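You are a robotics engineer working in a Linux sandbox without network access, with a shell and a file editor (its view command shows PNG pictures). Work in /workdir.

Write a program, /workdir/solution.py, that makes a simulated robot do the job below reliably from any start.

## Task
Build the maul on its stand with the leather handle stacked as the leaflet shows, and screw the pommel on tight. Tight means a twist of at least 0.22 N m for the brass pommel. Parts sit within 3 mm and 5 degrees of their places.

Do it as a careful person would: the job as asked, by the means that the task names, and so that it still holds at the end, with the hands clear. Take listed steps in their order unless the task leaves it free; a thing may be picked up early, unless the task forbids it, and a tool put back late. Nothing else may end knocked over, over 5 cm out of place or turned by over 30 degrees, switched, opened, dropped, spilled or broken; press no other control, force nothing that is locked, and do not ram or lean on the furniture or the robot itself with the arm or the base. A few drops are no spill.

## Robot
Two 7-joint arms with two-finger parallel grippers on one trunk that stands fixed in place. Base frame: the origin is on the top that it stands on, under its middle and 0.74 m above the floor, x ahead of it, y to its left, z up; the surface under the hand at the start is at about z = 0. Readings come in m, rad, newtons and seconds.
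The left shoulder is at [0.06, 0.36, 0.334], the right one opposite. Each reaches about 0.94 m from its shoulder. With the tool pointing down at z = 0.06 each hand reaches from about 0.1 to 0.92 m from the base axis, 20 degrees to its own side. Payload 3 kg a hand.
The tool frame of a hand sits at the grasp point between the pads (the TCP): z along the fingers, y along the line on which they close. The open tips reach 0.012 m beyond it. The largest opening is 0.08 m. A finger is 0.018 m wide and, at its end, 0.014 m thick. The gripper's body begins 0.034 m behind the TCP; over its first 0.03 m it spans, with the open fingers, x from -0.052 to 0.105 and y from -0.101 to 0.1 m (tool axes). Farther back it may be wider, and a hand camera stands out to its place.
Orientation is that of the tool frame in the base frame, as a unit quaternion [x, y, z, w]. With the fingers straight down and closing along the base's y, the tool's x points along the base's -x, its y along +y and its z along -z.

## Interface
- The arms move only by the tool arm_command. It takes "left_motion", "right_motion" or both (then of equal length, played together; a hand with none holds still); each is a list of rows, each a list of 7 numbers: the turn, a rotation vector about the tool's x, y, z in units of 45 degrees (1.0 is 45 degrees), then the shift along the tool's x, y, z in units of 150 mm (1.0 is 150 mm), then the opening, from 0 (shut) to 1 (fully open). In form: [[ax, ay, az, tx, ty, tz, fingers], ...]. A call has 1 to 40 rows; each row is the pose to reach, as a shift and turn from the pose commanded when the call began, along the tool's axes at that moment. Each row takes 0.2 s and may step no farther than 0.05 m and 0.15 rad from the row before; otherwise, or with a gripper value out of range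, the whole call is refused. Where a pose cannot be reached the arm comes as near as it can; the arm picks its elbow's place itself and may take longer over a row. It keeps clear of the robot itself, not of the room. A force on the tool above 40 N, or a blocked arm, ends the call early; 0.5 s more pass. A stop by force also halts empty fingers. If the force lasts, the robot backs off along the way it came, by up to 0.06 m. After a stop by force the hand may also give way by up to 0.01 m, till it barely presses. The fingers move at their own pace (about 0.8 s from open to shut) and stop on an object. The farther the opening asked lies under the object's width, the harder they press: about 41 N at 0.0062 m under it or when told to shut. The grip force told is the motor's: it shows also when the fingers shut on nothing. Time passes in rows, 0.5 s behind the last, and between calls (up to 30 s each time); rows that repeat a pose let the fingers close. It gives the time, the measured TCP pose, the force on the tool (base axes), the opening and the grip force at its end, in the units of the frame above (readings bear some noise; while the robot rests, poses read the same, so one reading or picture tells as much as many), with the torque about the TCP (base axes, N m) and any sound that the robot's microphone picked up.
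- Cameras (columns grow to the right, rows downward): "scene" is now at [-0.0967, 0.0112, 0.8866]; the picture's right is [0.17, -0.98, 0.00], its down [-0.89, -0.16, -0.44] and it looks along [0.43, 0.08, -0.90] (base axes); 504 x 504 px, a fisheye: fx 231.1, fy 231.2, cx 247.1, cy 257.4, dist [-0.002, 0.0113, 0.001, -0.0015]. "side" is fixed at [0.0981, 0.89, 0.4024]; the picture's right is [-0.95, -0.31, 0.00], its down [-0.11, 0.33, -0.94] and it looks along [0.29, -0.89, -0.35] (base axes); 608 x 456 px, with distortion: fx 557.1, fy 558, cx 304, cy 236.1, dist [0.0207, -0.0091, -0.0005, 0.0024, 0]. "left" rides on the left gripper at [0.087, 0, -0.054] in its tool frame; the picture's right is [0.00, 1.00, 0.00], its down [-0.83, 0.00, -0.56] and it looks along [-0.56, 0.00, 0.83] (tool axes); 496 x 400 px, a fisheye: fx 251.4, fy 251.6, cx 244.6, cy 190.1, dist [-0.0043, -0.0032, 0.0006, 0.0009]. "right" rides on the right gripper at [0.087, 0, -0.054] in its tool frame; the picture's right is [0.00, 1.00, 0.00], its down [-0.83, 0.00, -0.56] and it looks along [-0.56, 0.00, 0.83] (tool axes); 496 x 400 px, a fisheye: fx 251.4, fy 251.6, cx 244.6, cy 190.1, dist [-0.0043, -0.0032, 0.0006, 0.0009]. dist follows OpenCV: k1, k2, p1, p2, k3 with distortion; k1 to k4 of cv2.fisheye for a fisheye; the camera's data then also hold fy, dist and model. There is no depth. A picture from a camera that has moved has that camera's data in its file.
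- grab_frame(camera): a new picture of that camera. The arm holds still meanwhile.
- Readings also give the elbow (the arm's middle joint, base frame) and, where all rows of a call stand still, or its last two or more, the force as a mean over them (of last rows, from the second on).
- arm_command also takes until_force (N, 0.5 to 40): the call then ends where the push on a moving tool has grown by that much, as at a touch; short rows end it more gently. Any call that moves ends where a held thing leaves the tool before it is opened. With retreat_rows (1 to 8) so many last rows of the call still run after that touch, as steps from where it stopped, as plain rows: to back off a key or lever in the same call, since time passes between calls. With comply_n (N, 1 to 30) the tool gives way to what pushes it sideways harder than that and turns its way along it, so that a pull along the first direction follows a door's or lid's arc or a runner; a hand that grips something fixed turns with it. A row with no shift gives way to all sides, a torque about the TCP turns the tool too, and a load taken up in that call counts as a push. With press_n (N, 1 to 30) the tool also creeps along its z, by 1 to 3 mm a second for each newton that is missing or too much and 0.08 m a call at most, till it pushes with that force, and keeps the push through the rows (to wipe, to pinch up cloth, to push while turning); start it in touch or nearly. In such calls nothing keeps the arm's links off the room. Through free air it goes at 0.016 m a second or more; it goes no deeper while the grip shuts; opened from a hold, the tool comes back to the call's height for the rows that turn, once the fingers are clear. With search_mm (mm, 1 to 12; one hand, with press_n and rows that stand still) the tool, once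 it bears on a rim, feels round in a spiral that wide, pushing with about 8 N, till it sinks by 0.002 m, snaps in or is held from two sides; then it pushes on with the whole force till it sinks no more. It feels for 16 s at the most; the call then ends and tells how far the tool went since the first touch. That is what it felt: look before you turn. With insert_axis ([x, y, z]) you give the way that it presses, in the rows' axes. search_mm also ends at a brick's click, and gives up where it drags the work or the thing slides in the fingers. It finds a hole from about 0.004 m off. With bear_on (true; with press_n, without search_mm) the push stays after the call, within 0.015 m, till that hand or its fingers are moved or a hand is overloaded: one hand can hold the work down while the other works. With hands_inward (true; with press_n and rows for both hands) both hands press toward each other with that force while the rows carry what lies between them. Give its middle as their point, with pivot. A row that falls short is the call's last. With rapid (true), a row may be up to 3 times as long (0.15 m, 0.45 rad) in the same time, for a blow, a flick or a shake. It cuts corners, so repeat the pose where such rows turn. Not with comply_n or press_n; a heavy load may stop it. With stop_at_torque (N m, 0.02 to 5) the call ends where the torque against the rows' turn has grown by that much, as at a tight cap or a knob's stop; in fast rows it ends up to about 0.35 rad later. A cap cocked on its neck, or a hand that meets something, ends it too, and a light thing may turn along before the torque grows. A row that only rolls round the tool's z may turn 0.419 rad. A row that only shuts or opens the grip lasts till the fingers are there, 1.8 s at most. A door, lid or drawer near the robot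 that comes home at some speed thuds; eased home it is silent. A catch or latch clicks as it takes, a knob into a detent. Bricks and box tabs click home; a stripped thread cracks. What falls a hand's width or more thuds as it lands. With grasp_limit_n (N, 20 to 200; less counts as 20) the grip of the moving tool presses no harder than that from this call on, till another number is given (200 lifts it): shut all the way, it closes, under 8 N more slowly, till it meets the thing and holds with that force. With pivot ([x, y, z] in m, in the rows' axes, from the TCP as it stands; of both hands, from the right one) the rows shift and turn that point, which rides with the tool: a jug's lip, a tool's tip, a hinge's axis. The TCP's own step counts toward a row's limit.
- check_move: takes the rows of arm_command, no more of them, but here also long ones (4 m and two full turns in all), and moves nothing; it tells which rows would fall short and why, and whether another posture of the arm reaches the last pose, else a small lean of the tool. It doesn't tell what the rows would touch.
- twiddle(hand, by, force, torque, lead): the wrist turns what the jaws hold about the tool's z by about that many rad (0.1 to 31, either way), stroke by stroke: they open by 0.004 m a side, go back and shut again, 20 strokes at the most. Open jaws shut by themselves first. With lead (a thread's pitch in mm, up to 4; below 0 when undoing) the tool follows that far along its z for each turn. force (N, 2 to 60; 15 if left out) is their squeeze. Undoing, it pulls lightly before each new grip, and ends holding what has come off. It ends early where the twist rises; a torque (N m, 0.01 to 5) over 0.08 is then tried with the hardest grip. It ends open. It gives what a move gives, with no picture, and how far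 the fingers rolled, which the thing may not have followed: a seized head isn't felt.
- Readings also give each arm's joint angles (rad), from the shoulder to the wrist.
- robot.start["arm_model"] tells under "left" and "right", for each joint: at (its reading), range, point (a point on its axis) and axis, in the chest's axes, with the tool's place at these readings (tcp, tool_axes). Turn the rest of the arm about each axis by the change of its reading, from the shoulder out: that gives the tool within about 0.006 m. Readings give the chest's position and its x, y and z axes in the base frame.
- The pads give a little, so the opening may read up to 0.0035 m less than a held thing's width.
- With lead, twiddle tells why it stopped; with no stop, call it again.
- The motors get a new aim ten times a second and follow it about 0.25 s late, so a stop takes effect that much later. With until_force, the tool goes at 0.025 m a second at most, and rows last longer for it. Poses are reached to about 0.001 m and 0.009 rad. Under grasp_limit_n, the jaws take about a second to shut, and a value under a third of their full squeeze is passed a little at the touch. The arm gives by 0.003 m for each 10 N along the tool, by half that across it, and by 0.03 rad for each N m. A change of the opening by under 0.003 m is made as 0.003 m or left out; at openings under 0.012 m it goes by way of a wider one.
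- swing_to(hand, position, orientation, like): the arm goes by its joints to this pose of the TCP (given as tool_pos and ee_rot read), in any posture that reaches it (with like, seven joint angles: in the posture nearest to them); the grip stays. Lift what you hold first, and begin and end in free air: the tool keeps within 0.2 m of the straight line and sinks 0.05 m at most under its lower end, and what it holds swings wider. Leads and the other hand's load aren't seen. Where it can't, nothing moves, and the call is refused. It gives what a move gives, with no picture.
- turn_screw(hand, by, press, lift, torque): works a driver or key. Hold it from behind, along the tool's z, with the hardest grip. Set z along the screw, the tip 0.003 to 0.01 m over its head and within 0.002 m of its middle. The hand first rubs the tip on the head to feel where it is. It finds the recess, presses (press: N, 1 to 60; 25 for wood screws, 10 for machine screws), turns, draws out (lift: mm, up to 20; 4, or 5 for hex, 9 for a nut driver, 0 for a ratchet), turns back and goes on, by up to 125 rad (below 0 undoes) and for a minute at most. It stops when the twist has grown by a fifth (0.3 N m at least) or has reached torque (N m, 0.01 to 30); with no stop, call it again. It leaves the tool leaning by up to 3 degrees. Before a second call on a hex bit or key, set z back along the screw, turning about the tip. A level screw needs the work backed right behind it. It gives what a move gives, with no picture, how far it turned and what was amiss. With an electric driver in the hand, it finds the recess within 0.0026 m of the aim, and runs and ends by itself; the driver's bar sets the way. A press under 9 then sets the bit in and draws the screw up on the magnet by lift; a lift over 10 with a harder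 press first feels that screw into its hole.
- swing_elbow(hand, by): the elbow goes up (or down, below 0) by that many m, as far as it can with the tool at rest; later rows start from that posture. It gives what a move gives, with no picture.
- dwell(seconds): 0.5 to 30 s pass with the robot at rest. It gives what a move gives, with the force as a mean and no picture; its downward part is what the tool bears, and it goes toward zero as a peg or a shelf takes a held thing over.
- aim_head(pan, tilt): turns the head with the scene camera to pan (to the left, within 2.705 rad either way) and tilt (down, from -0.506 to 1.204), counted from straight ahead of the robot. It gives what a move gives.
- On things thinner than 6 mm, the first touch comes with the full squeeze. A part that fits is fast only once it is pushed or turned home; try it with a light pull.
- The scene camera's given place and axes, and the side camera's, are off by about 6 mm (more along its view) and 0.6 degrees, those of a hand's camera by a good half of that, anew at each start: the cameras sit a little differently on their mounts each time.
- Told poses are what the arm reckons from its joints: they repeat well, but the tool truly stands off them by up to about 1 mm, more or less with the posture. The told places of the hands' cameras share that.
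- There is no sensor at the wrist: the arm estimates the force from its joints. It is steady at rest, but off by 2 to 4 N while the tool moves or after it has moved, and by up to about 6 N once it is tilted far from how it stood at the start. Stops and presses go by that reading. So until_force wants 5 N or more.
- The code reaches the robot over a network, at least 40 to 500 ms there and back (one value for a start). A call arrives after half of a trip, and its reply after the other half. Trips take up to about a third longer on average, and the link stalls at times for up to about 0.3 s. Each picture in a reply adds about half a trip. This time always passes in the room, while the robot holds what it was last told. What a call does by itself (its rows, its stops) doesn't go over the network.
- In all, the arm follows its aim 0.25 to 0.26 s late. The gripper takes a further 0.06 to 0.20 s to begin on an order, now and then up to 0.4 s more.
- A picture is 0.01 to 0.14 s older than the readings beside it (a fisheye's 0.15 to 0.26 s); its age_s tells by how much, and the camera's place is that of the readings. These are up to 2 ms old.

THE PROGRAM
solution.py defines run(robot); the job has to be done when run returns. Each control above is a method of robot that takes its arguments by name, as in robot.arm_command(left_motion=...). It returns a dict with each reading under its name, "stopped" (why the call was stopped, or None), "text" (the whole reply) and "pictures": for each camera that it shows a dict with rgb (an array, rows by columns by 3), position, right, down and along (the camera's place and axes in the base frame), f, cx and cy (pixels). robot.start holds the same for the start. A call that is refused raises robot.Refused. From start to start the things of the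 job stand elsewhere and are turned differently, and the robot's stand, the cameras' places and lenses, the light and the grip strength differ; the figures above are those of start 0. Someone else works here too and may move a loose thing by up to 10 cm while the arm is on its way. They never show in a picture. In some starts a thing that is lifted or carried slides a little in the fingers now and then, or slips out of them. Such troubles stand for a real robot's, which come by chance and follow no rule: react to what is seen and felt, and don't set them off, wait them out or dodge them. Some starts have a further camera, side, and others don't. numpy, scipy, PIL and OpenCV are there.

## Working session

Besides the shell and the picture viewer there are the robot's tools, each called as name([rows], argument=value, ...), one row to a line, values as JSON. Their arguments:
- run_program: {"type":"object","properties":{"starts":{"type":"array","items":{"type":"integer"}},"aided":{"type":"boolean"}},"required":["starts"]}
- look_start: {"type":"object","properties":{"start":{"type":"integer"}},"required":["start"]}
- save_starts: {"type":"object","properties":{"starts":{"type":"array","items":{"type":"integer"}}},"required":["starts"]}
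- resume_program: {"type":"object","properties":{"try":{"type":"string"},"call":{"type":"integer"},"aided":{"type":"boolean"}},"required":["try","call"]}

Start 0 reads:
time: 0.0
left_tool_pos: [0.6066, 0.2911, 0.3486]
left_ee_rot: [-0.001, 1.0, 0.0, 0.0]
left_contact_force: [0.0, 0.0, 0.0]
left_ft_torque: [0.0, 0.0, 0.0]
left_width: 0.0799
left_grasp_force: 0.0
left_joint angles: [0.07, -0.002, 0.056, 2.028, 0.0, 1.115, 0.126]
left_elbow: [0.141, 0.3499, 0.6501]
right_tool_pos: [0.5946, -0.2781, 0.3369]
right_ee_rot: [-0.001, 1.0, 0.0, 0.0]
right_contact_force: [0.0, 0.0, 0.0]
right_ft_torque: [0.0, 0.0, 0.0]
right_width: 0.0799
right_grasp_force: 0.0
right_joint angles: [0.077, -0.024, 0.075, 2.084, 0.002, 1.08, 0.15]
right_elbow: [0.1342, -0.3481, 0.6521]
chest position: [0.0, -0.0002, 0.3342]
chest axes: [[1.0, 0.0004, 0.0], [-0.0004, 1.0, 0.0], [0.0, 0.0, 1.0]]
head pan, tilt: [0.175, 1.119]
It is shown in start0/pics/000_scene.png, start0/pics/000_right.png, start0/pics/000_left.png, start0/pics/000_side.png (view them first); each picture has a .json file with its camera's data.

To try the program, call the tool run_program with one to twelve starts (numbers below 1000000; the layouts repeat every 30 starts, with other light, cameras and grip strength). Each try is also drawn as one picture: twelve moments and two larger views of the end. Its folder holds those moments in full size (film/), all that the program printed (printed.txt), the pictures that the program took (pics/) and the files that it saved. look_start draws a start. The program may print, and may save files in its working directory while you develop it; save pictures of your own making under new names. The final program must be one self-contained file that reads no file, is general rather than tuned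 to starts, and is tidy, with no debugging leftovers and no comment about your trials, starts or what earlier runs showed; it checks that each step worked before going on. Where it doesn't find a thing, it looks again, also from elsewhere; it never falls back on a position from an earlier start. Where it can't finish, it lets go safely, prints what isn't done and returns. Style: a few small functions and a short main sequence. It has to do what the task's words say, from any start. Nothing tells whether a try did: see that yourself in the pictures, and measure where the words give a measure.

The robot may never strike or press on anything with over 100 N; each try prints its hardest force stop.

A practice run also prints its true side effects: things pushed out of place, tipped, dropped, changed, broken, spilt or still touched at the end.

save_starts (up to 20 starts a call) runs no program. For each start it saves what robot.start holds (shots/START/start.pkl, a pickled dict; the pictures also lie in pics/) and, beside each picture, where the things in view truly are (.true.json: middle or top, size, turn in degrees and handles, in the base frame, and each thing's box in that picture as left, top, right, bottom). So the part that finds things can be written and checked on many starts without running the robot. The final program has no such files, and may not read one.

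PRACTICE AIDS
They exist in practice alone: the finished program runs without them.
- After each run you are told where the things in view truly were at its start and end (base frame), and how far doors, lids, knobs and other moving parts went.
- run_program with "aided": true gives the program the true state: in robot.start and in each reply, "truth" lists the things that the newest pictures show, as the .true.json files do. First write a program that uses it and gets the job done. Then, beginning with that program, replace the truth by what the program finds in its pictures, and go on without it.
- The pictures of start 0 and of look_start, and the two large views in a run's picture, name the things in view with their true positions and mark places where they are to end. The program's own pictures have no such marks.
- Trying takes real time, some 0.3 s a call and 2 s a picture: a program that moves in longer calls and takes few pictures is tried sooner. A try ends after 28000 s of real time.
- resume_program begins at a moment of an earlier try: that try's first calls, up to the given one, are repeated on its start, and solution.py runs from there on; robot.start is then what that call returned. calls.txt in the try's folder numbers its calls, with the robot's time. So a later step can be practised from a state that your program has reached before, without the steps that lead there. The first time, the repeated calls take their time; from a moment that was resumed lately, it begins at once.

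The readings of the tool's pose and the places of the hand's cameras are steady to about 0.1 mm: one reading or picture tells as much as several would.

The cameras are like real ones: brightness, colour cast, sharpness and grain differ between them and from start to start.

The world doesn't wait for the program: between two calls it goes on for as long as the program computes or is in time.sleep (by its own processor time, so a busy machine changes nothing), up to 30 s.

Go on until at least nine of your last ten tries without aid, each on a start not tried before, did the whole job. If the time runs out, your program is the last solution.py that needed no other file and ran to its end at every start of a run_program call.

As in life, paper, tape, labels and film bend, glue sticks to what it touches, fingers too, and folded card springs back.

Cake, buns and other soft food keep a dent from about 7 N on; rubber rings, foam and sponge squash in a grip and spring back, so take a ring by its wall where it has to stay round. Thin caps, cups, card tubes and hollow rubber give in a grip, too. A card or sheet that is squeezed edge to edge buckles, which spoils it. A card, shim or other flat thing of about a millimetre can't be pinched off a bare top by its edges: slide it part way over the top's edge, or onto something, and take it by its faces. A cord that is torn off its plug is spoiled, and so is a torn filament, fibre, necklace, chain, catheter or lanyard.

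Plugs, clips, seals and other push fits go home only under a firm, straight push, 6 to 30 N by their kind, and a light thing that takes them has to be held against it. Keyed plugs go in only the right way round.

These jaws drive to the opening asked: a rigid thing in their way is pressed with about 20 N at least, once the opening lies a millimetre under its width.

```bash
cd /workdir; ls -laR . | head -50; cat start0/pics/*.json; nproc; free -g; python3 -c "import cv2, numpy, scipy; print(cv2.__version__, numpy.__version__, scipy.__version__)"; pip list 2>/dev/null
```

```text
.:
total 16
drwxr-xr-x  4 agent agent 4096 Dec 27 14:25 .
drwxr-xr-x 22 root  root  4096 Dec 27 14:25 ..
drwxr-xr-x  2 agent agent 4096 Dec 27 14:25 pics
drwxr-xr-x  3 agent agent 4096 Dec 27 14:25 start0

./pics:
total 8
drwxr-xr-x 2 agent agent 4096 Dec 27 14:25 .
drwxr-xr-x 4 agent agent 4096 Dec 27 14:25 ..

./start0:
total 12
drwxr-xr-x 3 agent agent 4096 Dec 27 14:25 .
drwxr-xr-x 4 agent agent 4096 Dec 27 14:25 ..
drwxr-xr-x 2 agent agent 4096 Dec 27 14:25 pics

./start0/pics:
total 1312
drwxr-xr-x 2 agent agent   4096 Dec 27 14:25 .
drwxr-xr-x 3 agent agent   4096 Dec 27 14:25 ..
-rw-r--r-- 1 agent agent    273 Jan  1  1970 000_left.json
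-rw-r--r-- 1 agent agent 294214 Jan  1  1970 000_left.png
-rw-r--r-- 1 agent agent    273 Jan  1  1970 000_right.json
-rw-r--r-- 1 agent agent 299093 Jan  1  1970 000_right.png
-rw-r--r-- 1 agent agent    274 Jan  1  1970 000_scene.json
-rw-r--r-- 1 agent agent 364407 Jan  1  1970 000_scene.png
-rw-r--r-- 1 agent agent    276 Jan  1  1970 000_side.json
-rw-r--r-- 1 agent agent 353775 Jan  1  1970 000_side.png
{"position": [0.5195, 0.2914, 0.4021], "right": [-0.0026, 1.0, -0.0003], "down": [0.8259, 0.0024, 0.5638], "along": [0.5638, 0.0011, -0.8259], "f": 251.4, "cx": 244.6, "cy": 190.1, "fy": 251.6, "dist": [-0.0043, -0.0032, 0.0006, 0.0009], "model": "fisheye", "age_s": 0.172}{"position": [0.508, -0.2787, 0.3892], "right": [-0.0027, 1.0, -0.0007], "down": [0.8261, 0.0026, 0.5635], "along": [0.5635, 0.0009, -0.8261], "f": 251.4, "cx": 244.6, "cy": 190.1, "fy": 251.6, "dist": [-0.0043, -0.0032, 0.0006, 0.0009], "model": "fisheye", "age_s": 0.168}{"position": [-0.0967, 0.0112, 0.8866], "right": [0.1737, -0.9848, 0.0], "down": [-0.8859, -0.1562, -0.4368], "along": [0.4302, 0.0759, -0.8995], "f": 231.1, "cx": 247.1, "cy": 257.4, "fy": 231.2, "dist": [-0.002, 0.0113, 0.001, -0.0015], "model": "fisheye", "age_s": 0.227}{"position": [0.0981, 0.89, 0.4024], "right": [-0.9499, -0.3125, 0.0], "down": [-0.1094, 0.3327, -0.9367], "along": [0.2927, -0.8898, -0.3502], "f": 557.1, "cx": 304.0, "cy": 236.1, "fy": 558.0, "dist": [0.0207, -0.0091, -0.0005, 0.0024, 0], "model": "radial", "age_s": 0.044}2
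               total        used        free      shared  buff/cache   available
Mem:               3           0           3           0           0           3
Swap:              0           0           0
4.12.0 2.3.5 1.16.1
```

View /workdir/start0/pics/000_scene.png

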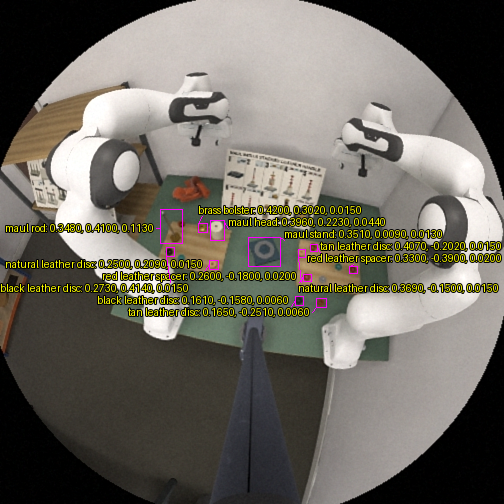

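View /workdir/start0/pics/000_right.png

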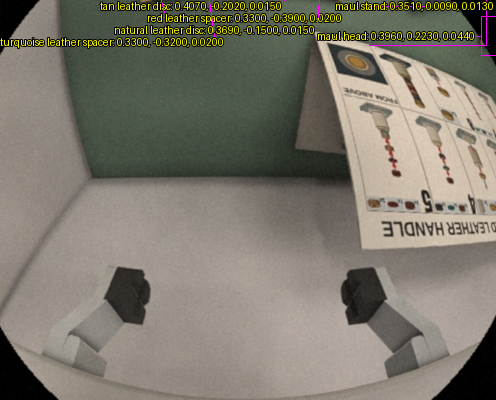

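View /workdir/start0/pics/000_left.png

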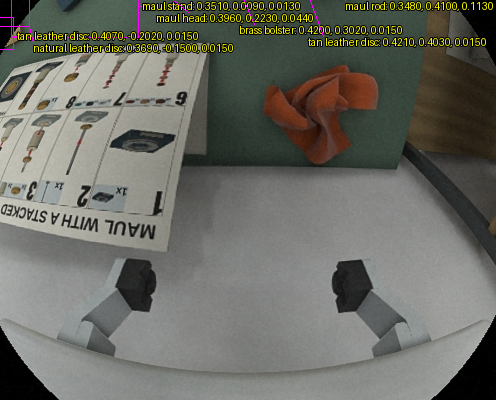

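View /workdir/start0/pics/000_side.png

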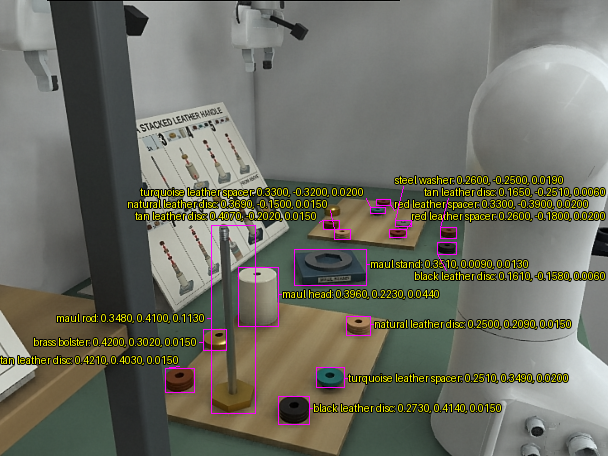

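save_starts(starts=[0,1,2,3,4,5,6,7,8,9,10,11,12,13,14,15,16,17,18,19])

```text
shots/0: start.pkl, pics/000_scene.true.json, pics/000_right.true.json, pics/000_left.true.json, pics/000_side.true.json
shots/1: start.pkl, pics/000_scene.true.json, pics/000_right.true.json, pics/000_left.true.json, pics/000_side.true.json
shots/2: start.pkl, pics/000_scene.true.json, pics/000_right.true.json, pics/000_left.true.json, pics/000_side.true.json
shots/3: start.pkl, pics/000_scene.true.json, pics/000_right.true.json, pics/000_left.true.json, pics/000_side.true.json
shots/4: start.pkl, pics/000_scene.true.json, pics/000_right.true.json, pics/000_left.true.json, pics/000_side.true.json
shots/5: start.pkl, pics/000_scene.true.json, pics/000_right.true.json, pics/000_left.true.json, pics/000_side.true.json
shots/6: start.pkl, pics/000_scene.true.json, pics/000_right.true.json, pics/000_left.true.json, pics/000_side.true.json
shots/7: start.pkl, pics/000_scene.true.json, pics/000_right.true.json, pics/000_left.true.json, pics/000_side.true.json
shots/8: start.pkl, pics/000_scene.true.json, pics/000_right.true.json, pics/000_left.true.json, pics/000_side.true.json
shots/9: start.pkl, pics/000_scene.true.json, pics/000_right.true.json, pics/000_left.true.json, pics/000_side.true.json
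shots/10: start.pkl, pics/000_scene.true.json, pics/000_right.true.json, pics/000_left.true.json, pics/000_side.true.json
shots/11: start.pkl, pics/000_scene.true.json, pics/000_right.true.json, pics/000_left.true.json, pics/000_side.true.json
shots/12: start.pkl, pics/000_scene.true.json, pics/000_right.true.json, pics/000_left.true.json, pics/000_side.true.json
shots/13: start.pkl, pics/000_scene.true.json, pics/000_right.true.json, pics/000_left.true.json, pics/000_side.true.json
shots/14: start.pkl, pics/000_scene.true.json, pics/000_right.true.json, pics/000_left.true.json, pics/000_side.true.json
shots/15: start.pkl, pics/000_scene.true.json, pics/000_right.true.json, pics/000_left.true.json, pics/000_side.true.json
shots/16: start.pkl, pics/000_scene.true.json, pics/000_right.true.json, pics/000_left.true.json, pics/000_side.true.json
shots/17: start.pkl, pics/000_scene.true.json, pics/000_right.true.json, pics/000_left.true.json, pics/000_side.true.json
shots/18: start.pkl, pics/000_scene.true.json, pics/000_right.true.json, pics/000_left.true.json, pics/000_side.true.json
shots/19: start.pkl, pics/000_scene.true.json, pics/000_right.true.json, pics/000_left.true.json, pics/000_side.true.json
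```

save_starts(starts=[20,21,22,23,24,25,26,27,28,29])

```text
shots/20: start.pkl, pics/000_scene.true.json, pics/000_right.true.json, pics/000_left.true.json, pics/000_side.true.json
shots/21: start.pkl, pics/000_scene.true.json, pics/000_right.true.json, pics/000_left.true.json, pics/000_side.true.json
shots/22: start.pkl, pics/000_scene.true.json, pics/000_right.true.json, pics/000_left.true.json, pics/000_side.true.json
shots/23: start.pkl, pics/000_scene.true.json, pics/000_right.true.json, pics/000_left.true.json, pics/000_side.true.json
shots/24: start.pkl, pics/000_scene.true.json, pics/000_right.true.json, pics/000_left.true.json, pics/000_side.true.json
shots/25: start.pkl, pics/000_scene.true.json, pics/000_right.true.json, pics/000_left.true.json, pics/000_side.true.json
shots/26: start.pkl, pics/000_scene.true.json, pics/000_right.true.json, pics/000_left.true.json, pics/000_side.true.json
shots/27: start.pkl, pics/000_scene.true.json, pics/000_right.true.json, pics/000_left.true.json, pics/000_side.true.json
shots/28: start.pkl, pics/000_scene.true.json, pics/000_right.true.json, pics/000_left.true.json, pics/000_side.true.json
shots/29: start.pkl, pics/000_scene.true.json, pics/000_right.true.json, pics/000_left.true.json, pics/000_side.true.json
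```

```bash
cd /workdir; ls shots/0 shots/0/pics; cat shots/0/pics/000_scene.true.json; echo; cat shots/0/pics/000_side.true.json; python3 -c "
import pickle
d=pickle.load(open('shots/0/start.pkl','rb'))
for k,v in d.items():
    if k=='pictures':
        for c,p in v.items(): print(c,{a:(b if a!='rgb' else b.shape) for a,b in p.items()})
    else: print(k,v)
"
```

```text
shots/0:
pics
start.pkl

shots/0/pics:
000_left.json
000_left.png
000_left.true.json
000_right.json
000_right.png
000_right.true.json
000_scene.json
000_scene.png
000_scene.true.json
000_side.json
000_side.png
000_side.true.json
{"time_s": 0.0, "things": [{"name": "maul stand", "centre": [0.351, 0.009, 0.013], "size": [0.11, 0.11, 0.025], "yaw": -153.0, "tilt": 0, "foot_top_z": [0.0, 0.025], "box": [248, 237, 280, 266]}, {"name": "maul rod", "centre": [0.348, 0.41, 0.113], "size": [0.044, 0.051, 0.207], "yaw": 13.0, "tilt": 0, "foot_top_z": [0.009, 0.216], "box": [160, 209, 182, 243]}, {"name": "maul head", "centre": [0.396, 0.223, 0.044], "size": [0.055, 0.055, 0.07], "yaw": 44.0, "tilt": 0, "foot_top_z": [0.009, 0.079], "box": [210, 220, 224, 240]}, {"name": "brass bolster", "centre": [0.42, 0.302, 0.015], "size": [0.042, 0.042, 0.011], "yaw": -80.0, "tilt": 0, "foot_top_z": [0.009, 0.02], "box": [198, 223, 207, 232]}, {"name": "black leather disc", "centre": [0.161, -0.158, 0.006], "size": [0.033, 0.033, 0.012], "yaw": 16.0, "tilt": 0, "foot_top_z": [0.0, 0.012], "box": [295, 296, 303, 305]}, {"name": "turquoise leather spacer", "centre": [0.251, 0.349, 0.02], "size": [0.033, 0.033, 0.005], "yaw": -91.0, "tilt": 0, "foot_top_z": [0.017, 0.022]}, {"name": "tan leather disc", "centre": [0.407, -0.202, 0.015], "size": [0.033, 0.033, 0.012], "yaw": -15.0, "tilt": 0, "foot_top_z": [0.009, 0.021], "box":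 [310, 244, 317, 251]}, {"name": "natural leather disc", "centre": [0.25, 0.209, 0.015], "size": [0.033, 0.033, 0.012], "yaw": -91.0, "tilt": 0, "foot_top_z": [0.009, 0.021], "box": [209, 260, 218, 269]}, {"name": "red leather spacer", "centre": [0.26, -0.18, 0.02], "size": [0.033, 0.033, 0.005], "yaw": -90.0, "tilt": 0, "foot_top_z": [0.017, 0.022], "box": [303, 274, 311, 281]}, {"name": "tan leather disc", "centre": [0.421, 0.403, 0.015], "size": [0.033, 0.033, 0.012], "yaw": 78.0, "tilt": 0, "foot_top_z": [0.009, 0.021]}, {"name": "red leather spacer", "centre": [0.33, -0.39, 0.02], "size": [0.033, 0.033, 0.005], "yaw": -90.0, "tilt": 0, "foot_top_z": [0.017, 0.022], "box": [349, 266, 357, 273]}, {"name": "natural leather disc", "centre": [0.369, -0.15, 0.015], "size": [0.033, 0.033, 0.012], "yaw": 174.0, "tilt": 0, "foot_top_z": [0.009, 0.021], "box": [298, 249, 305, 257]}, {"name": "tan leather disc", "centre": [0.165, -0.251, 0.006], "size": [0.033, 0.033, 0.012], "yaw": 180.0, "tilt": 0, "foot_top_z": [0.0, 0.012], "box": [316, 298, 326, 307]}, {"name": "turquoise leather spacer", "centre": [0.33, -0.32, 0.02], "size": [0.033, 0.033, 0.005], "yaw": -90.0, "tilt": 0, "foot_top_z": [0.017, 0.022]}, {"name": "black leather disc", "centre": [0.273, 0.414, 0.015], "size": [0.033, 0.033, 0.012], "yaw": -57.0, "tilt": 0, "foot_top_z": [0.009, 0.021], "box": [166, 247, 174, 256]}, {"name": "steel washer", "centre": [0.26, -0.25, 0.019], "size": [0.033, 0.033, 0.003], "yaw": -90.0, "tilt": 0, "foot_top_z": [0.017, 0.02]}]}
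{"time_s": 0.0, "things": [{"name": "maul stand", "centre": [0.351, 0.009, 0.013], "size": [0.11, 0.11, 0.025], "yaw": -153.0, "tilt": 0, "foot_top_z": [0.0, 0.025], "box": [294, 249, 366, 285]}, {"name": "maul rod", "centre": [0.348, 0.41, 0.113], "size": [0.044, 0.051, 0.207], "yaw": 13.0, "tilt": 0, "foot_top_z": [0.009, 0.216], "box": [211, 225, 255, 413]}, {"name": "maul head", "centre": [0.396, 0.223, 0.044], "size": [0.055, 0.055, 0.07], "yaw": 44.0, "tilt": 0, "foot_top_z": [0.009, 0.079], "box": [238, 267, 278, 326]}, {"name": "brass bolster", "centre": [0.42, 0.302, 0.015], "size": [0.042, 0.042, 0.011], "yaw": -80.0, "tilt": 0, "foot_top_z": [0.009, 0.02], "box": [203, 329, 226, 350]}, {"name": "black leather disc", "centre": [0.161, -0.158, 0.006], "size": [0.033, 0.033, 0.012], "yaw": 16.0, "tilt": 0, "foot_top_z": [0.0, 0.012], "box": [437, 242, 456, 254]}, {"name": "turquoise leather spacer", "centre": [0.251, 0.349, 0.02], "size": [0.033, 0.033, 0.005], "yaw": -91.0, "tilt": 0, "foot_top_z": [0.017, 0.022], "box": [316, 367, 344, 387]}, {"name": "tan leather disc", "centre": [0.407, -0.202, 0.015], "size": [0.033, 0.033, 0.012], "yaw": -15.0, "tilt": 0, "foot_top_z": [0.009, 0.021], "box": [323, 220, 339, 229]}, {"name": "natural leather disc", "centre": [0.25, 0.209, 0.015], "size": [0.033, 0.033, 0.012], "yaw": -91.0, "tilt": 0, "foot_top_z": [0.009, 0.021], "box": [346, 316, 370, 335]}, {"name": "red leather spacer", "centre": [0.26, -0.18, 0.02], "size": [0.033, 0.033, 0.005], "yaw": -90.0, "tilt": 0, "foot_top_z": [0.017, 0.022], "box": [389, 229, 406, 237]}, {"name": "tan leather disc", "centre": [0.421, 0.403, 0.015], "size": [0.033, 0.033, 0.012], "yaw": 78.0, "tilt": 0, "foot_top_z": [0.009, 0.021], "box": [165, 368, 194, 392]}, {"name": "red leather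 spacer", "centre": [0.33, -0.39, 0.02], "size": [0.033, 0.033, 0.005], "yaw": -90.0, "tilt": 0, "foot_top_z": [0.017, 0.022], "box": [376, 199, 390, 205]}, {"name": "natural leather disc", "centre": [0.369, -0.15, 0.015], "size": [0.033, 0.033, 0.012], "yaw": 174.0, "tilt": 0, "foot_top_z": [0.009, 0.021], "box": [334, 229, 350, 239]}, {"name": "tan leather disc", "centre": [0.165, -0.251, 0.006], "size": [0.033, 0.033, 0.012], "yaw": 180.0, "tilt": 0, "foot_top_z": [0.0, 0.012], "box": [440, 227, 456, 238]}, {"name": "turquoise leather spacer", "centre": [0.33, -0.32, 0.02], "size": [0.033, 0.033, 0.005], "yaw": -90.0, "tilt": 0, "foot_top_z": [0.017, 0.022], "box": [370, 207, 385, 213]}, {"name": "black leather disc", "centre": [0.273, 0.414, 0.015], "size": [0.033, 0.033, 0.012], "yaw": -57.0, "tilt": 0, "foot_top_z": [0.009, 0.021], "box": [278, 396, 309, 424]}, {"name": "steel washer", "centre": [0.26, -0.25, 0.019], "size": [0.033, 0.033, 0.003], "yaw": -90.0, "tilt": 0, "foot_top_z": [0.017, 0.02], "box": [395, 220, 411, 226]}]}stopped None
text time: 0.0
left_tool_pos: [0.6066, 0.2911, 0.3486]
left_ee_rot: [-0.001, 1.0, 0.0, 0.0]
left_contact_force: [0.0, 0.0, 0.0]
left_ft_torque: [0.0, 0.0, 0.0]
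left_width: 0.0799
left_grasp_force: 0.0
left_joint angles: [0.07, -0.002, 0.056, 2.028, 0.0, 1.115, 0.126]
left_elbow: [0.141, 0.3499, 0.6501]
right_tool_pos: [0.5946, -0.2781, 0.3369]
right_ee_rot: [-0.001, 1.0, 0.0, 0.0]
right_contact_force: [0.0, 0.0, 0.0]
right_ft_torque: [0.0, 0.0, 0.0]
right_width: 0.0799
right_grasp_force: 0.0
right_joint angles: [0.077, -0.024, 0.075, 2.084, 0.002, 1.08, 0.15]
right_elbow: [0.1342, -0.3481, 0.6521]
chest position: [0.0, -0.0002, 0.3342]
chest axes: [[1.0, 0.0004, 0.0], [-0.0004, 1.0, 0.0], [0.0, 0.0, 1.0]]
head pan, tilt: [0.175, 1.119]
time 0.0
left_tool_pos [0.6066, 0.2911, 0.3486]
left_ee_rot [-0.001, 1.0, 0.0, 0.0]
left_contact_force [0.0, 0.0, 0.0]
left_ft_torque [0.0, 0.0, 0.0]
left_width 0.0799
left_grasp_force 0.0
left_joint angles [0.07, -0.002, 0.056, 2.028, 0.0, 1.115, 0.126]
left_elbow [0.141, 0.3499, 0.6501]
right_tool_pos [0.5946, -0.2781, 0.3369]
right_ee_rot [-0.001, 1.0, 0.0, 0.0]
right_contact_force [0.0, 0.0, 0.0]
right_ft_torque [0.0, 0.0, 0.0]
right_width 0.0799
right_grasp_force 0.0
right_joint angles [0.077, -0.024, 0.075, 2.084, 0.002, 1.08, 0.15]
right_elbow [0.1342, -0.3481, 0.6521]
chest position [0.0, -0.0002, 0.3342]
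chest axes [[1.0, 0.0004, 0.0], [-0.0004, 1.0, 0.0], [0.0, 0.0, 1.0]]
head pan, tilt [0.175, 1.119]
scene {'position': array([-0.0967,  0.0112,  0.8866]), 'right': array([ 0.1737, -0.9848,  0.    ]), 'down': array([-0.8859, -0.1562, -0.4368]), 'along': array([ 0.4302,  0.0759, -0.8995]), 'f': 231.1, 'cx': 247.1, 'cy': 257.4, 'fy': 231.2, 'dist': array([-0.002 ,  0.0113,  0.001 , -0.0015]), 'model': 'fisheye', 'age_s': 0.227, 'rgb': (504, 504, 3)}
right {'position': array([ 0.508 , -0.2787,  0.3892]), 'right': array([-2.7e-03,  1.0e+00, -7.0e-04]), 'down': array([0.8261, 0.0026, 0.5635]), 'along': array([ 0.5635,  0.0009, -0.8261]), 'f': 251.4, 'cx': 244.6, 'cy': 190.1, 'fy': 251.6, 'dist': array([-0.0043, -0.0032,  0.0006,  0.0009]), 'model': 'fisheye', 'age_s': 0.168, 'rgb': (400, 496, 3)}
left {'position': array([0.5195, 0.2914, 0.4021]), 'right': array([-2.6e-03,  1.0e+00, -3.0e-04]), 'down': array([0.8259, 0.0024, 0.5638]), 'along': array([ 0.5638,  0.0011, -0.8259]), 'f': 251.4, 'cx': 244.6, 'cy': 190.1, 'fy': 251.6, 'dist': array([-0.0043, -0.0032,  0.0006,  0.0009]), 'model': 'fisheye', 'age_s': 0.172, 'rgb': (400, 496, 3)}
side {'position': array([0.0981, 0.89  , 0.4024]), 'right': array([-0.9499, -0.3125,  0.    ]), 'down': array([-0.1094,  0.3327, -0.9367]), 'along': array([ 0.2927, -0.8898, -0.3502]), 'f': 557.1, 'cx': 304.0, 'cy': 236.1, 'fy': 558.0, 'dist': array([ 0.0207, -0.0091, -0.0005,  0.0024,  0.    ]), 'model': 'radial', 'age_s': 0.044, 'rgb': (456, 608, 3)}
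arm_model {'left': {'at': [0.06946, -0.00209, 0.05603, 2.0279, 0.0, 1.11561, 0.12619], 'range': [[-2.86234, 2.86234], [-1.72788, 1.72788], [-2.86234, 2.86234], [0.10472, 3.03687], [-2.86234, 2.86234], [-0.57596, 3.12414], [-3.64774, 2.07694]], 'point': [[0.06, 0.36, 0.0], [0.06, 0.36, 0.0], [0.0593, 0.36, 0.316], [0.1412, 0.3497, 0.3162], [0.5194, 0.302, 0.2215], [0.5194, 0.302, 0.2215], [0.6067, 0.291, 0.1145]], 'axis': [[0.0, 0.0, -1.0], [0.0695, 0.9976, 0.0], [0.0021, -0.0001, -1.0], [0.1252, 0.9921, 0.0001], [-0.8912, 0.1124, 0.4395], [0.1252, 0.9921, 0.0001], [-0.0001, -0.0001, 1.0]], 'slides': [False, False, False, False, False, False, False], 'tcp': [0.6067, 0.291, 0.0145], 'tool_axes': [[-1.0, -0.0006, -0.0001], [-0.0006, 1.0, 0.0001], [0.0001, 0.0001, -1.0]]}, 'right': {'at': [0.07645, -0.02374, 0.0747, 2.08462, 0.00175, 1.08088, 0.14975], 'range': [[-2.86234, 2.86234], [-1.72788, 1.72788], [-2.86234, 2.86234], [0.10472, 3.03687], [-2.86234, 2.86234], [-0.57596, 3.12414], [-3.64774, 2.07694]], 'point': [[0.06, -0.36, 0.0], [0.06, -0.36, 0.0], [0.0525, -0.3606, 0.3159], [0.134, -0.3481, 0.3179], [0.5074, -0.2914, 0.2099], [0.5074, -0.2914, 0.2099], [0.5944, -0.2783, 0.1029]], 'axis': [[0.0, 0.0, 1.0], [-0.0764, 0.9971, 0.0], [-0.0237, -0.0018, 0.9997], [-0.1507, 0.9886, -0.0018], [0.8723, 0.1321, -0.4708], [-0.1498, 0.9887, -0.0002], [-0.0003, -0.0002, -1.0]], 'slides': [False, False, False, False, False, False, False], 'tcp': [0.5943, -0.2783, 0.0029], 'tool_axes': [[-1.0, -0.0007, 0.0003], [-0.0007, 1.0, -0.0002], [-0.0003, -0.0002, -1.0]]}}
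```

```bash
cd /workdir; cat > /tmp/ls.py <<'E'
import json,glob,pickle,sys
for s in range(30):
    th={}
    for f in glob.glob(f'shots/{s}/pics/*.true.json'):
        for t in json.load(open(f))['things']:
            th[(t['name'],tuple(t['centre']))]=t
    d=pickle.load(open(f'shots/{s}/start.pkl','rb'))
    print('==',s,list(d['pictures']),d['left_tool_pos'],d['right_tool_pos'],d['head pan, tilt'],d['chest position'])
    if s<int(sys.argv[1]):
      for k in sorted(th):
        t=th[k]; print('   ',t['name'],t['centre'],t['size'],t['yaw'],t['foot_top_z'], {a:b for a,b in t.items() if a not in('name','centre','size','yaw','foot_top_z','box','tilt')})
E
python3 /tmp/ls.py 6
```

```text
== 0 ['scene', 'right', 'left', 'side'] [0.6066, 0.2911, 0.3486] [0.5946, -0.2781, 0.3369] [0.175, 1.119] [0.0, -0.0002, 0.3342]
    black leather disc [0.161, -0.158, 0.006] [0.033, 0.033, 0.012] 16.0 [0.0, 0.012] {}
    black leather disc [0.273, 0.414, 0.015] [0.033, 0.033, 0.012] -57.0 [0.009, 0.021] {}
    brass bolster [0.42, 0.302, 0.015] [0.042, 0.042, 0.011] -80.0 [0.009, 0.02] {}
    maul head [0.396, 0.223, 0.044] [0.055, 0.055, 0.07] 44.0 [0.009, 0.079] {}
    maul rod [0.348, 0.41, 0.113] [0.044, 0.051, 0.207] 13.0 [0.009, 0.216] {}
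    maul stand [0.351, 0.009, 0.013] [0.11, 0.11, 0.025] -153.0 [0.0, 0.025] {}
    natural leather disc [0.25, 0.209, 0.015] [0.033, 0.033, 0.012] -91.0 [0.009, 0.021] {}
    natural leather disc [0.369, -0.15, 0.015] [0.033, 0.033, 0.012] 174.0 [0.009, 0.021] {}
    red leather spacer [0.26, -0.18, 0.02] [0.033, 0.033, 0.005] -90.0 [0.017, 0.022] {}
    red leather spacer [0.33, -0.39, 0.02] [0.033, 0.033, 0.005] -90.0 [0.017, 0.022] {}
    steel washer [0.26, -0.25, 0.019] [0.033, 0.033, 0.003] -90.0 [0.017, 0.02] {}
    tan leather disc [0.165, -0.251, 0.006] [0.033, 0.033, 0.012] 180.0 [0.0, 0.012] {}
    tan leather disc [0.407, -0.202, 0.015] [0.033, 0.033, 0.012] -15.0 [0.009, 0.021] {}
    tan leather disc [0.421, 0.403, 0.015] [0.033, 0.033, 0.012] 78.0 [0.009, 0.021] {}
    turquoise leather spacer [0.251, 0.349, 0.02] [0.033, 0.033, 0.005] -91.0 [0.017, 0.022] {}
    turquoise leather spacer [0.33, -0.32, 0.02] [0.033, 0.033, 0.005] -90.0 [0.017, 0.022] {}
== 1 ['scene', 'right', 'left', 'side'] [0.4631, 0.3296, 0.3255] [0.5317, -0.1464, 0.3367] [-0.059, 0.812] [0.0, 0.0, 0.3339]
    black leather disc [0.214, -0.241, 0.013] [0.033, 0.033, 0.012] -90.0 [0.0, 0.026] {}
    black leather disc [0.435, 0.426, 0.015] [0.033, 0.033, 0.012] 124.0 [0.009, 0.021] {}
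    brass bolster [0.442, 0.316, 0.014] [0.042, 0.042, 0.011] -94.0 [-0.001, 0.028] {}
    maul head [0.365, 0.345, 0.044] [0.055, 0.055, 0.07] -90.0 [0.009, 0.079] {}
    maul rod [0.416, 0.5, 0.113] [0.044, 0.051, 0.207] -25.0 [0.009, 0.216] {}
    maul stand [0.33, 0.07, 0.013] [0.11, 0.11, 0.025] 62.0 [0.0, 0.025] {}
    natural leather disc [0.3, 0.466, 0.015] [0.033, 0.033, 0.012] 47.0 [0.009, 0.021] {}
    natural leather disc [0.398, -0.129, 0.015] [0.033, 0.033, 0.012] 100.0 [0.009, 0.021] {}
    red leather spacer [0.26, -0.13, 0.02] [0.033, 0.033, 0.005] -90.0 [0.017, 0.022] {}
    red leather spacer [0.33, -0.34, 0.02] [0.033, 0.033, 0.005] -90.0 [0.017, 0.022] {}
    steel washer [0.26, -0.2, 0.019] [0.033, 0.033, 0.003] -90.0 [0.017, 0.02] {}
    tan leather disc [0.144, -0.192, 0.006] [0.033, 0.033, 0.012] 83.0 [0.0, 0.012] {}
    tan leather disc [0.29, 0.527, 0.012] [0.033, 0.033, 0.012] -76.0 [-0.002, 0.027] {}
    tan leather disc [0.354, -0.222, 0.015] [0.033, 0.033, 0.012] 1.0 [0.009, 0.021] {}
    turquoise leather spacer [0.26, 0.41, 0.02] [0.033, 0.033, 0.005] -90.0 [0.017, 0.022] {}
    turquoise leather spacer [0.33, -0.27, 0.02] [0.033, 0.033, 0.005] -90.0 [0.017, 0.022] {}
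== 2 ['scene', 'right', 'left', 'side'] [0.616, 0.3312, 0.2747] [0.5522, -0.1642, 0.3453] [0.464, 1.173] [-0.0, -0.0, 0.3339]
    black leather disc [0.161, -0.138, 0.006] [0.033, 0.033, 0.012] 103.0 [0.0, 0.012] {}
    black leather disc [0.22, 0.495, 0.015] [0.033, 0.033, 0.012] -16.0 [0.009, 0.021] {}
    brass bolster [0.392, 0.282, 0.015] [0.042, 0.042, 0.011] -42.0 [0.009, 0.02] {}
    maul head [0.359, 0.353, 0.044] [0.055, 0.055, 0.07] -90.0 [0.009, 0.079] {}
    maul rod [0.331, 0.44, 0.113] [0.044, 0.051, 0.207] 57.0 [0.009, 0.216] {}
    maul stand [0.322, 0.042, 0.013] [0.11, 0.11, 0.025] -176.0 [0.0, 0.025] {}
    natural leather disc [0.254, 0.279, 0.015] [0.033, 0.033, 0.012] -90.0 [0.009, 0.021] {}
    natural leather disc [0.365, -0.139, 0.015] [0.033, 0.033, 0.012] 150.0 [0.009, 0.021] {}
    red leather spacer [0.26, -0.13, 0.02] [0.033, 0.033, 0.005] -90.0 [0.017, 0.022] {}
    red leather spacer [0.33, -0.34, 0.02] [0.033, 0.033, 0.005] -90.0 [0.017, 0.022] {}
    steel washer [0.26, -0.2, 0.019] [0.033, 0.033, 0.003] -90.0 [0.017, 0.02] {}
    tan leather disc [0.171, -0.21, 0.006] [0.033, 0.033, 0.012] -81.0 [0.0, 0.012] {}
    tan leather disc [0.416, -0.375, 0.015] [0.033, 0.033, 0.012] 165.0 [0.009, 0.021] {}
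    tan leather disc [0.422, 0.45, 0.015] [0.033, 0.033, 0.012] 30.0 [0.009, 0.021] {}
    turquoise leather spacer [0.255, 0.419, 0.02] [0.033, 0.033, 0.005] -90.0 [0.017, 0.022] {}
    turquoise leather spacer [0.33, -0.27, 0.02] [0.033, 0.033, 0.005] -90.0 [0.017, 0.022] {}
== 3 ['scene', 'right', 'left', 'side'] [0.5626, 0.1044, 0.2677] [0.5907, -0.3167, 0.2903] [-0.049, 0.881] [-0.0001, -0.0, 0.334]
    black leather disc [0.149, -0.199, 0.006] [0.033, 0.033, 0.012] -14.0 [0.0, 0.012] {}
    black leather disc [0.279, 0.359, 0.015] [0.033, 0.033, 0.012] 3.0 [0.009, 0.021] {}
    brass bolster [0.353, 0.414, 0.015] [0.042, 0.042, 0.011] 64.0 [0.009, 0.02] {}
    maul head [0.373, 0.165, 0.044] [0.055, 0.055, 0.07] -2.0 [0.009, 0.079] {}
    maul rod [0.581, 0.258, 0.014] [0.044, 0.051, 0.207] 177.0 [-0.017, 0.045] {}
    maul stand [0.297, -0.068, 0.013] [0.11, 0.11, 0.025] 85.0 [0.0, 0.025] {}
    natural leather disc [0.254, 0.414, 0.015] [0.033, 0.033, 0.012] -7.0 [0.009, 0.021] {}
    natural leather disc [0.412, -0.251, 0.015] [0.033, 0.033, 0.012] -141.0 [0.009, 0.021] {}
    red leather spacer [0.26, -0.23, 0.02] [0.033, 0.033, 0.005] -90.0 [0.017, 0.022] {}
    red leather spacer [0.33, -0.44, 0.02] [0.033, 0.033, 0.005] -90.0 [0.017, 0.022] {}
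    steel washer [0.26, -0.3, 0.019] [0.033, 0.033, 0.003] -90.0 [0.017, 0.02] {}
    tan leather disc [0.235, -0.37, 0.015] [0.033, 0.033, 0.012] -61.0 [0.009, 0.021] {}
    tan leather disc [0.439, -0.328, 0.015] [0.033, 0.033, 0.012] -175.0 [0.009, 0.021] {}
    tan leather disc [0.439, 0.327, 0.015] [0.033, 0.033, 0.012] -69.0 [0.009, 0.021] {}
    turquoise leather spacer [0.26, 0.31, 0.02] [0.033, 0.033, 0.005] -90.0 [0.017, 0.022] {}
    turquoise leather spacer [0.33, -0.37, 0.02] [0.033, 0.033, 0.005] -90.0 [0.017, 0.022] {}
== 4 ['scene', 'right', 'left', 'side'] [0.56, 0.2578, 0.2524] [0.5308, -0.1899, 0.3503] [0.524, 0.888] [0.0001, 0.0001, 0.3337]
    black leather disc [0.16, -0.119, 0.006] [0.033, 0.033, 0.012] -51.0 [0.0, 0.012] {}
    black leather disc [0.257, 0.349, 0.015] [0.033, 0.033, 0.012] -89.0 [0.009, 0.021] {}
    brass bolster [0.376, 0.253, 0.015] [0.042, 0.042, 0.011] 26.0 [0.009, 0.02] {}
    maul head [0.395, 0.516, 0.044] [0.055, 0.055, 0.07] -171.0 [0.009, 0.079] {}
    maul rod [0.353, 0.368, 0.113] [0.044, 0.051, 0.207] 98.0 [0.009, 0.216] {}
    maul stand [0.33, 0.012, 0.013] [0.11, 0.11, 0.025] 1.0 [0.0, 0.025] {}
    natural leather disc [0.407, -0.133, 0.015] [0.033, 0.033, 0.012] 109.0 [0.009, 0.021] {}
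    natural leather disc [0.44, 0.436, 0.014] [0.033, 0.033, 0.012] -74.0 [-0.002, 0.03] {}
    red leather spacer [0.259, -0.138, 0.02] [0.033, 0.033, 0.005] -90.0 [0.017, 0.022] {}
    red leather spacer [0.329, -0.348, 0.02] [0.033, 0.033, 0.005] -90.0 [0.017, 0.022] {}
    steel washer [0.259, -0.208, 0.019] [0.033, 0.033, 0.003] -90.0 [0.017, 0.02] {}
    tan leather disc [0.207, -0.24, 0.011] [0.033, 0.033, 0.012] -3.0 [0.0, 0.023] {}
    tan leather disc [0.262, 0.51, 0.015] [0.033, 0.033, 0.012] -116.0 [0.009, 0.021] {}
    tan leather disc [0.344, -0.133, 0.015] [0.033, 0.033, 0.012] 30.0 [0.009, 0.021] {}
    turquoise leather spacer [0.256, 0.419, 0.02] [0.033, 0.033, 0.005] -89.0 [0.017, 0.022] {}
    turquoise leather spacer [0.329, -0.278, 0.02] [0.033, 0.033, 0.005] -90.0 [0.017, 0.022] {}
== 5 ['scene', 'right', 'left', 'side'] [0.5345, 0.3112, 0.2785] [0.5724, -0.2205, 0.305] [0.367, 0.763] [0.0001, -0.0001, 0.3339]
    black leather disc [0.156, -0.122, 0.006] [0.033, 0.033, 0.012] -71.0 [0.0, 0.012] {}
    black leather disc [0.216, 0.47, 0.013] [0.033, 0.033, 0.012] -164.0 [-0.002, 0.029] {}
    brass bolster [0.364, 0.232, 0.014] [0.042, 0.042, 0.011] -141.0 [-0.004, 0.032] {}
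    maul head [0.458, 0.416, 0.041] [0.055, 0.055, 0.07] -52.0 [-0.003, 0.084] {}
    maul rod [0.332, 0.473, 0.113] [0.044, 0.051, 0.207] 145.0 [0.009, 0.216] {}
    maul stand [0.354, 0.065, 0.013] [0.11, 0.11, 0.025] 130.0 [0.0, 0.025] {}
    natural leather disc [0.377, 0.365, 0.015] [0.033, 0.033, 0.012] -101.0 [0.009, 0.021] {}
    natural leather disc [0.4, -0.147, 0.015] [0.033, 0.033, 0.012] 47.0 [0.009, 0.021] {}
    red leather spacer [0.26, -0.13, 0.02] [0.033, 0.033, 0.005] -90.0 [0.017, 0.022] {}
    red leather spacer [0.33, -0.34, 0.02] [0.033, 0.033, 0.005] -90.0 [0.017, 0.022] {}
    steel washer [0.26, -0.2, 0.019] [0.033, 0.033, 0.003] -90.0 [0.017, 0.02] {}
    tan leather disc [0.214, 0.524, 0.012] [0.033, 0.033, 0.012] -100.0 [-0.001, 0.025] {}
    tan leather disc [0.26, -0.285, 0.015] [0.033, 0.033, 0.012] 170.0 [0.009, 0.021] {}
    tan leather disc [0.407, -0.224, 0.015] [0.033, 0.033, 0.012] -58.0 [0.009, 0.021] {}
    turquoise leather spacer [0.26, 0.415, 0.02] [0.033, 0.033, 0.005] -90.0 [0.017, 0.022] {}
    turquoise leather spacer [0.33, -0.27, 0.02] [0.033, 0.033, 0.005] -90.0 [0.017, 0.022] {}
== 6 ['scene', 'right', 'left', 'side'] [0.655, 0.2122, 0.2641] [0.4708, -0.2471, 0.3204] [-0.075, 1.201] [-0.0, -0.0001, 0.3339]
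== 7 ['scene', 'right', 'left', 'side'] [0.5929, 0.3612, 0.2763] [0.5721, -0.1393, 0.2772] [-0.101, 1.201] [-0.0, -0.0002, 0.3341]
== 8 ['scene', 'right', 'left', 'side'] [0.5817, 0.2898, 0.3385] [0.5499, -0.1381, 0.311] [-0.033, 1.201] [-0.0, -0.0001, 0.3341]
== 9 ['scene', 'right', 'left', 'side'] [0.5584, 0.3189, 0.2936] [0.6036, -0.1259, 0.303] [-0.201, 0.785] [0.0001, -0.0, 0.3341]
== 10 ['scene', 'right', 'left', 'side'] [0.567, 0.3677, 0.3285] [0.6545, -0.1306, 0.2664] [0.258, 1.201] [0.0, -0.0, 0.334]
== 11 ['scene', 'right', 'left', 'side'] [0.5037, 0.3985, 0.2633] [0.5609, -0.1261, 0.2492] [0.358, 0.977] [0.0001, 0.0, 0.334]
== 12 ['scene', 'right', 'left', 'side'] [0.6219, 0.2966, 0.2563] [0.5181, -0.2141, 0.3248] [0.049, 1.201] [-0.0, -0.0001, 0.334]
== 13 ['scene', 'right', 'left', 'side'] [0.5236, 0.2619, 0.34] [0.4998, -0.1246, 0.3463] [0.272, 1.201] [-0.0001, 0.0001, 0.334]
== 14 ['scene', 'right', 'left', 'side'] [0.5167, 0.2267, 0.3349] [0.4967, -0.2241, 0.342] [0.565, 1.159] [0.0001, 0.0, 0.3341]
== 15 ['scene', 'right', 'left', 'side'] [0.6189, 0.0409, 0.2662] [0.5263, -0.3446, 0.2821] [0.199, 1.201] [-0.0, 0.0001, 0.3341]
== 16 ['scene', 'right', 'left', 'side'] [0.4504, 0.3323, 0.329] [0.5421, -0.0664, 0.3101] [0.147, 1.201] [-0.0, -0.0001, 0.3341]
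== 17 ['scene', 'right', 'left', 'side'] [0.618, 0.2194, 0.3127] [0.5073, -0.211, 0.2557] [0.058, 0.859] [-0.0001, 0.0001, 0.334]
== 18 ['scene', 'right', 'left', 'side'] [0.4775, 0.3098, 0.3391] [0.6212, -0.2305, 0.3055] [0.117, 0.785] [0.0001, 0.0, 0.3339]
== 19 ['scene', 'right', 'left', 'side'] [0.568, -0.0837, 0.3155] [0.435, -0.5109, 0.2514] [-0.026, 1.201] [-0.0002, 0.0002, 0.334]
== 20 ['scene', 'right', 'left', 'side'] [0.4983, 0.1901, 0.2945] [0.6088, -0.2788, 0.3014] [-0.14, 1.201] [-0.0001, -0.0, 0.334]
== 21 ['scene', 'right', 'left', 'side'] [0.4844, 0.2289, 0.287] [0.5688, -0.233, 0.2571] [0.169, 0.866] [0.0001, -0.0, 0.3342]
== 22 ['scene', 'right', 'left', 'side'] [0.5095, 0.3312, 0.3476] [0.6042, -0.162, 0.2623] [0.6, 0.887] [-0.0001, 0.0, 0.3339]
== 23 ['scene', 'right', 'left', 'side'] [0.5543, 0.0775, 0.3145] [0.4504, -0.3327, 0.2812] [-0.058, 0.747] [0.0001, 0.0, 0.3339]
== 24 ['scene', 'right', 'left', 'side'] [0.6196, 0.2527, 0.2893] [0.5353, -0.1641, 0.2676] [0.374, 1.201] [-0.0, 0.0001, 0.3339]
== 25 ['scene', 'right', 'left', 'side'] [0.5032, 0.3427, 0.3191] [0.6814, -0.1268, 0.3406] [-0.195, 1.082] [-0.0001, -0.0003, 0.3339]
== 26 ['scene', 'right', 'left', 'side'] [0.5129, 0.2238, 0.2573] [0.5144, -0.1981, 0.3487] [0.073, 0.77] [-0.0001, 0.0001, 0.3341]
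== 27 ['scene', 'right', 'left', 'side'] [0.6437, 0.232, 0.3171] [0.4314, -0.2864, 0.2819] [-0.003, 1.201] [-0.0, 0.0001, 0.3338]
== 28 ['scene', 'right', 'left', 'side'] [0.584, 0.1179, 0.2995] [0.5124, -0.3941, 0.316] [0.141, 0.969] [-0.0001, 0.0001, 0.3341]
== 29 ['scene', 'right', 'left', 'side'] [0.4584, 0.1573, 0.2438] [0.5673, -0.2835, 0.3272] [-0.014, 1.15] [0.0001, -0.0002, 0.3341]
```

```bash
cd /workdir; mkdir -p v; python3 -c "
import cv2,numpy as np
ims=[]
for s in range(12):
    im=cv2.imread(f'shots/{s}/pics/000_scene.png')
    im=cv2.resize(im[110:370,110:410],None,fx=1.7,fy=1.7,interpolation=cv2.INTER_CUBIC)
    cv2.putText(im,str(s),(5,20),0,0.7,(0,255,255),2)
    ims.append(im)
cv2.imwrite('v/m.png',np.vstack([np.hstack(ims[i*4:i*4+4]) for i in range(3)]))
"
```

```text
(no output)
```

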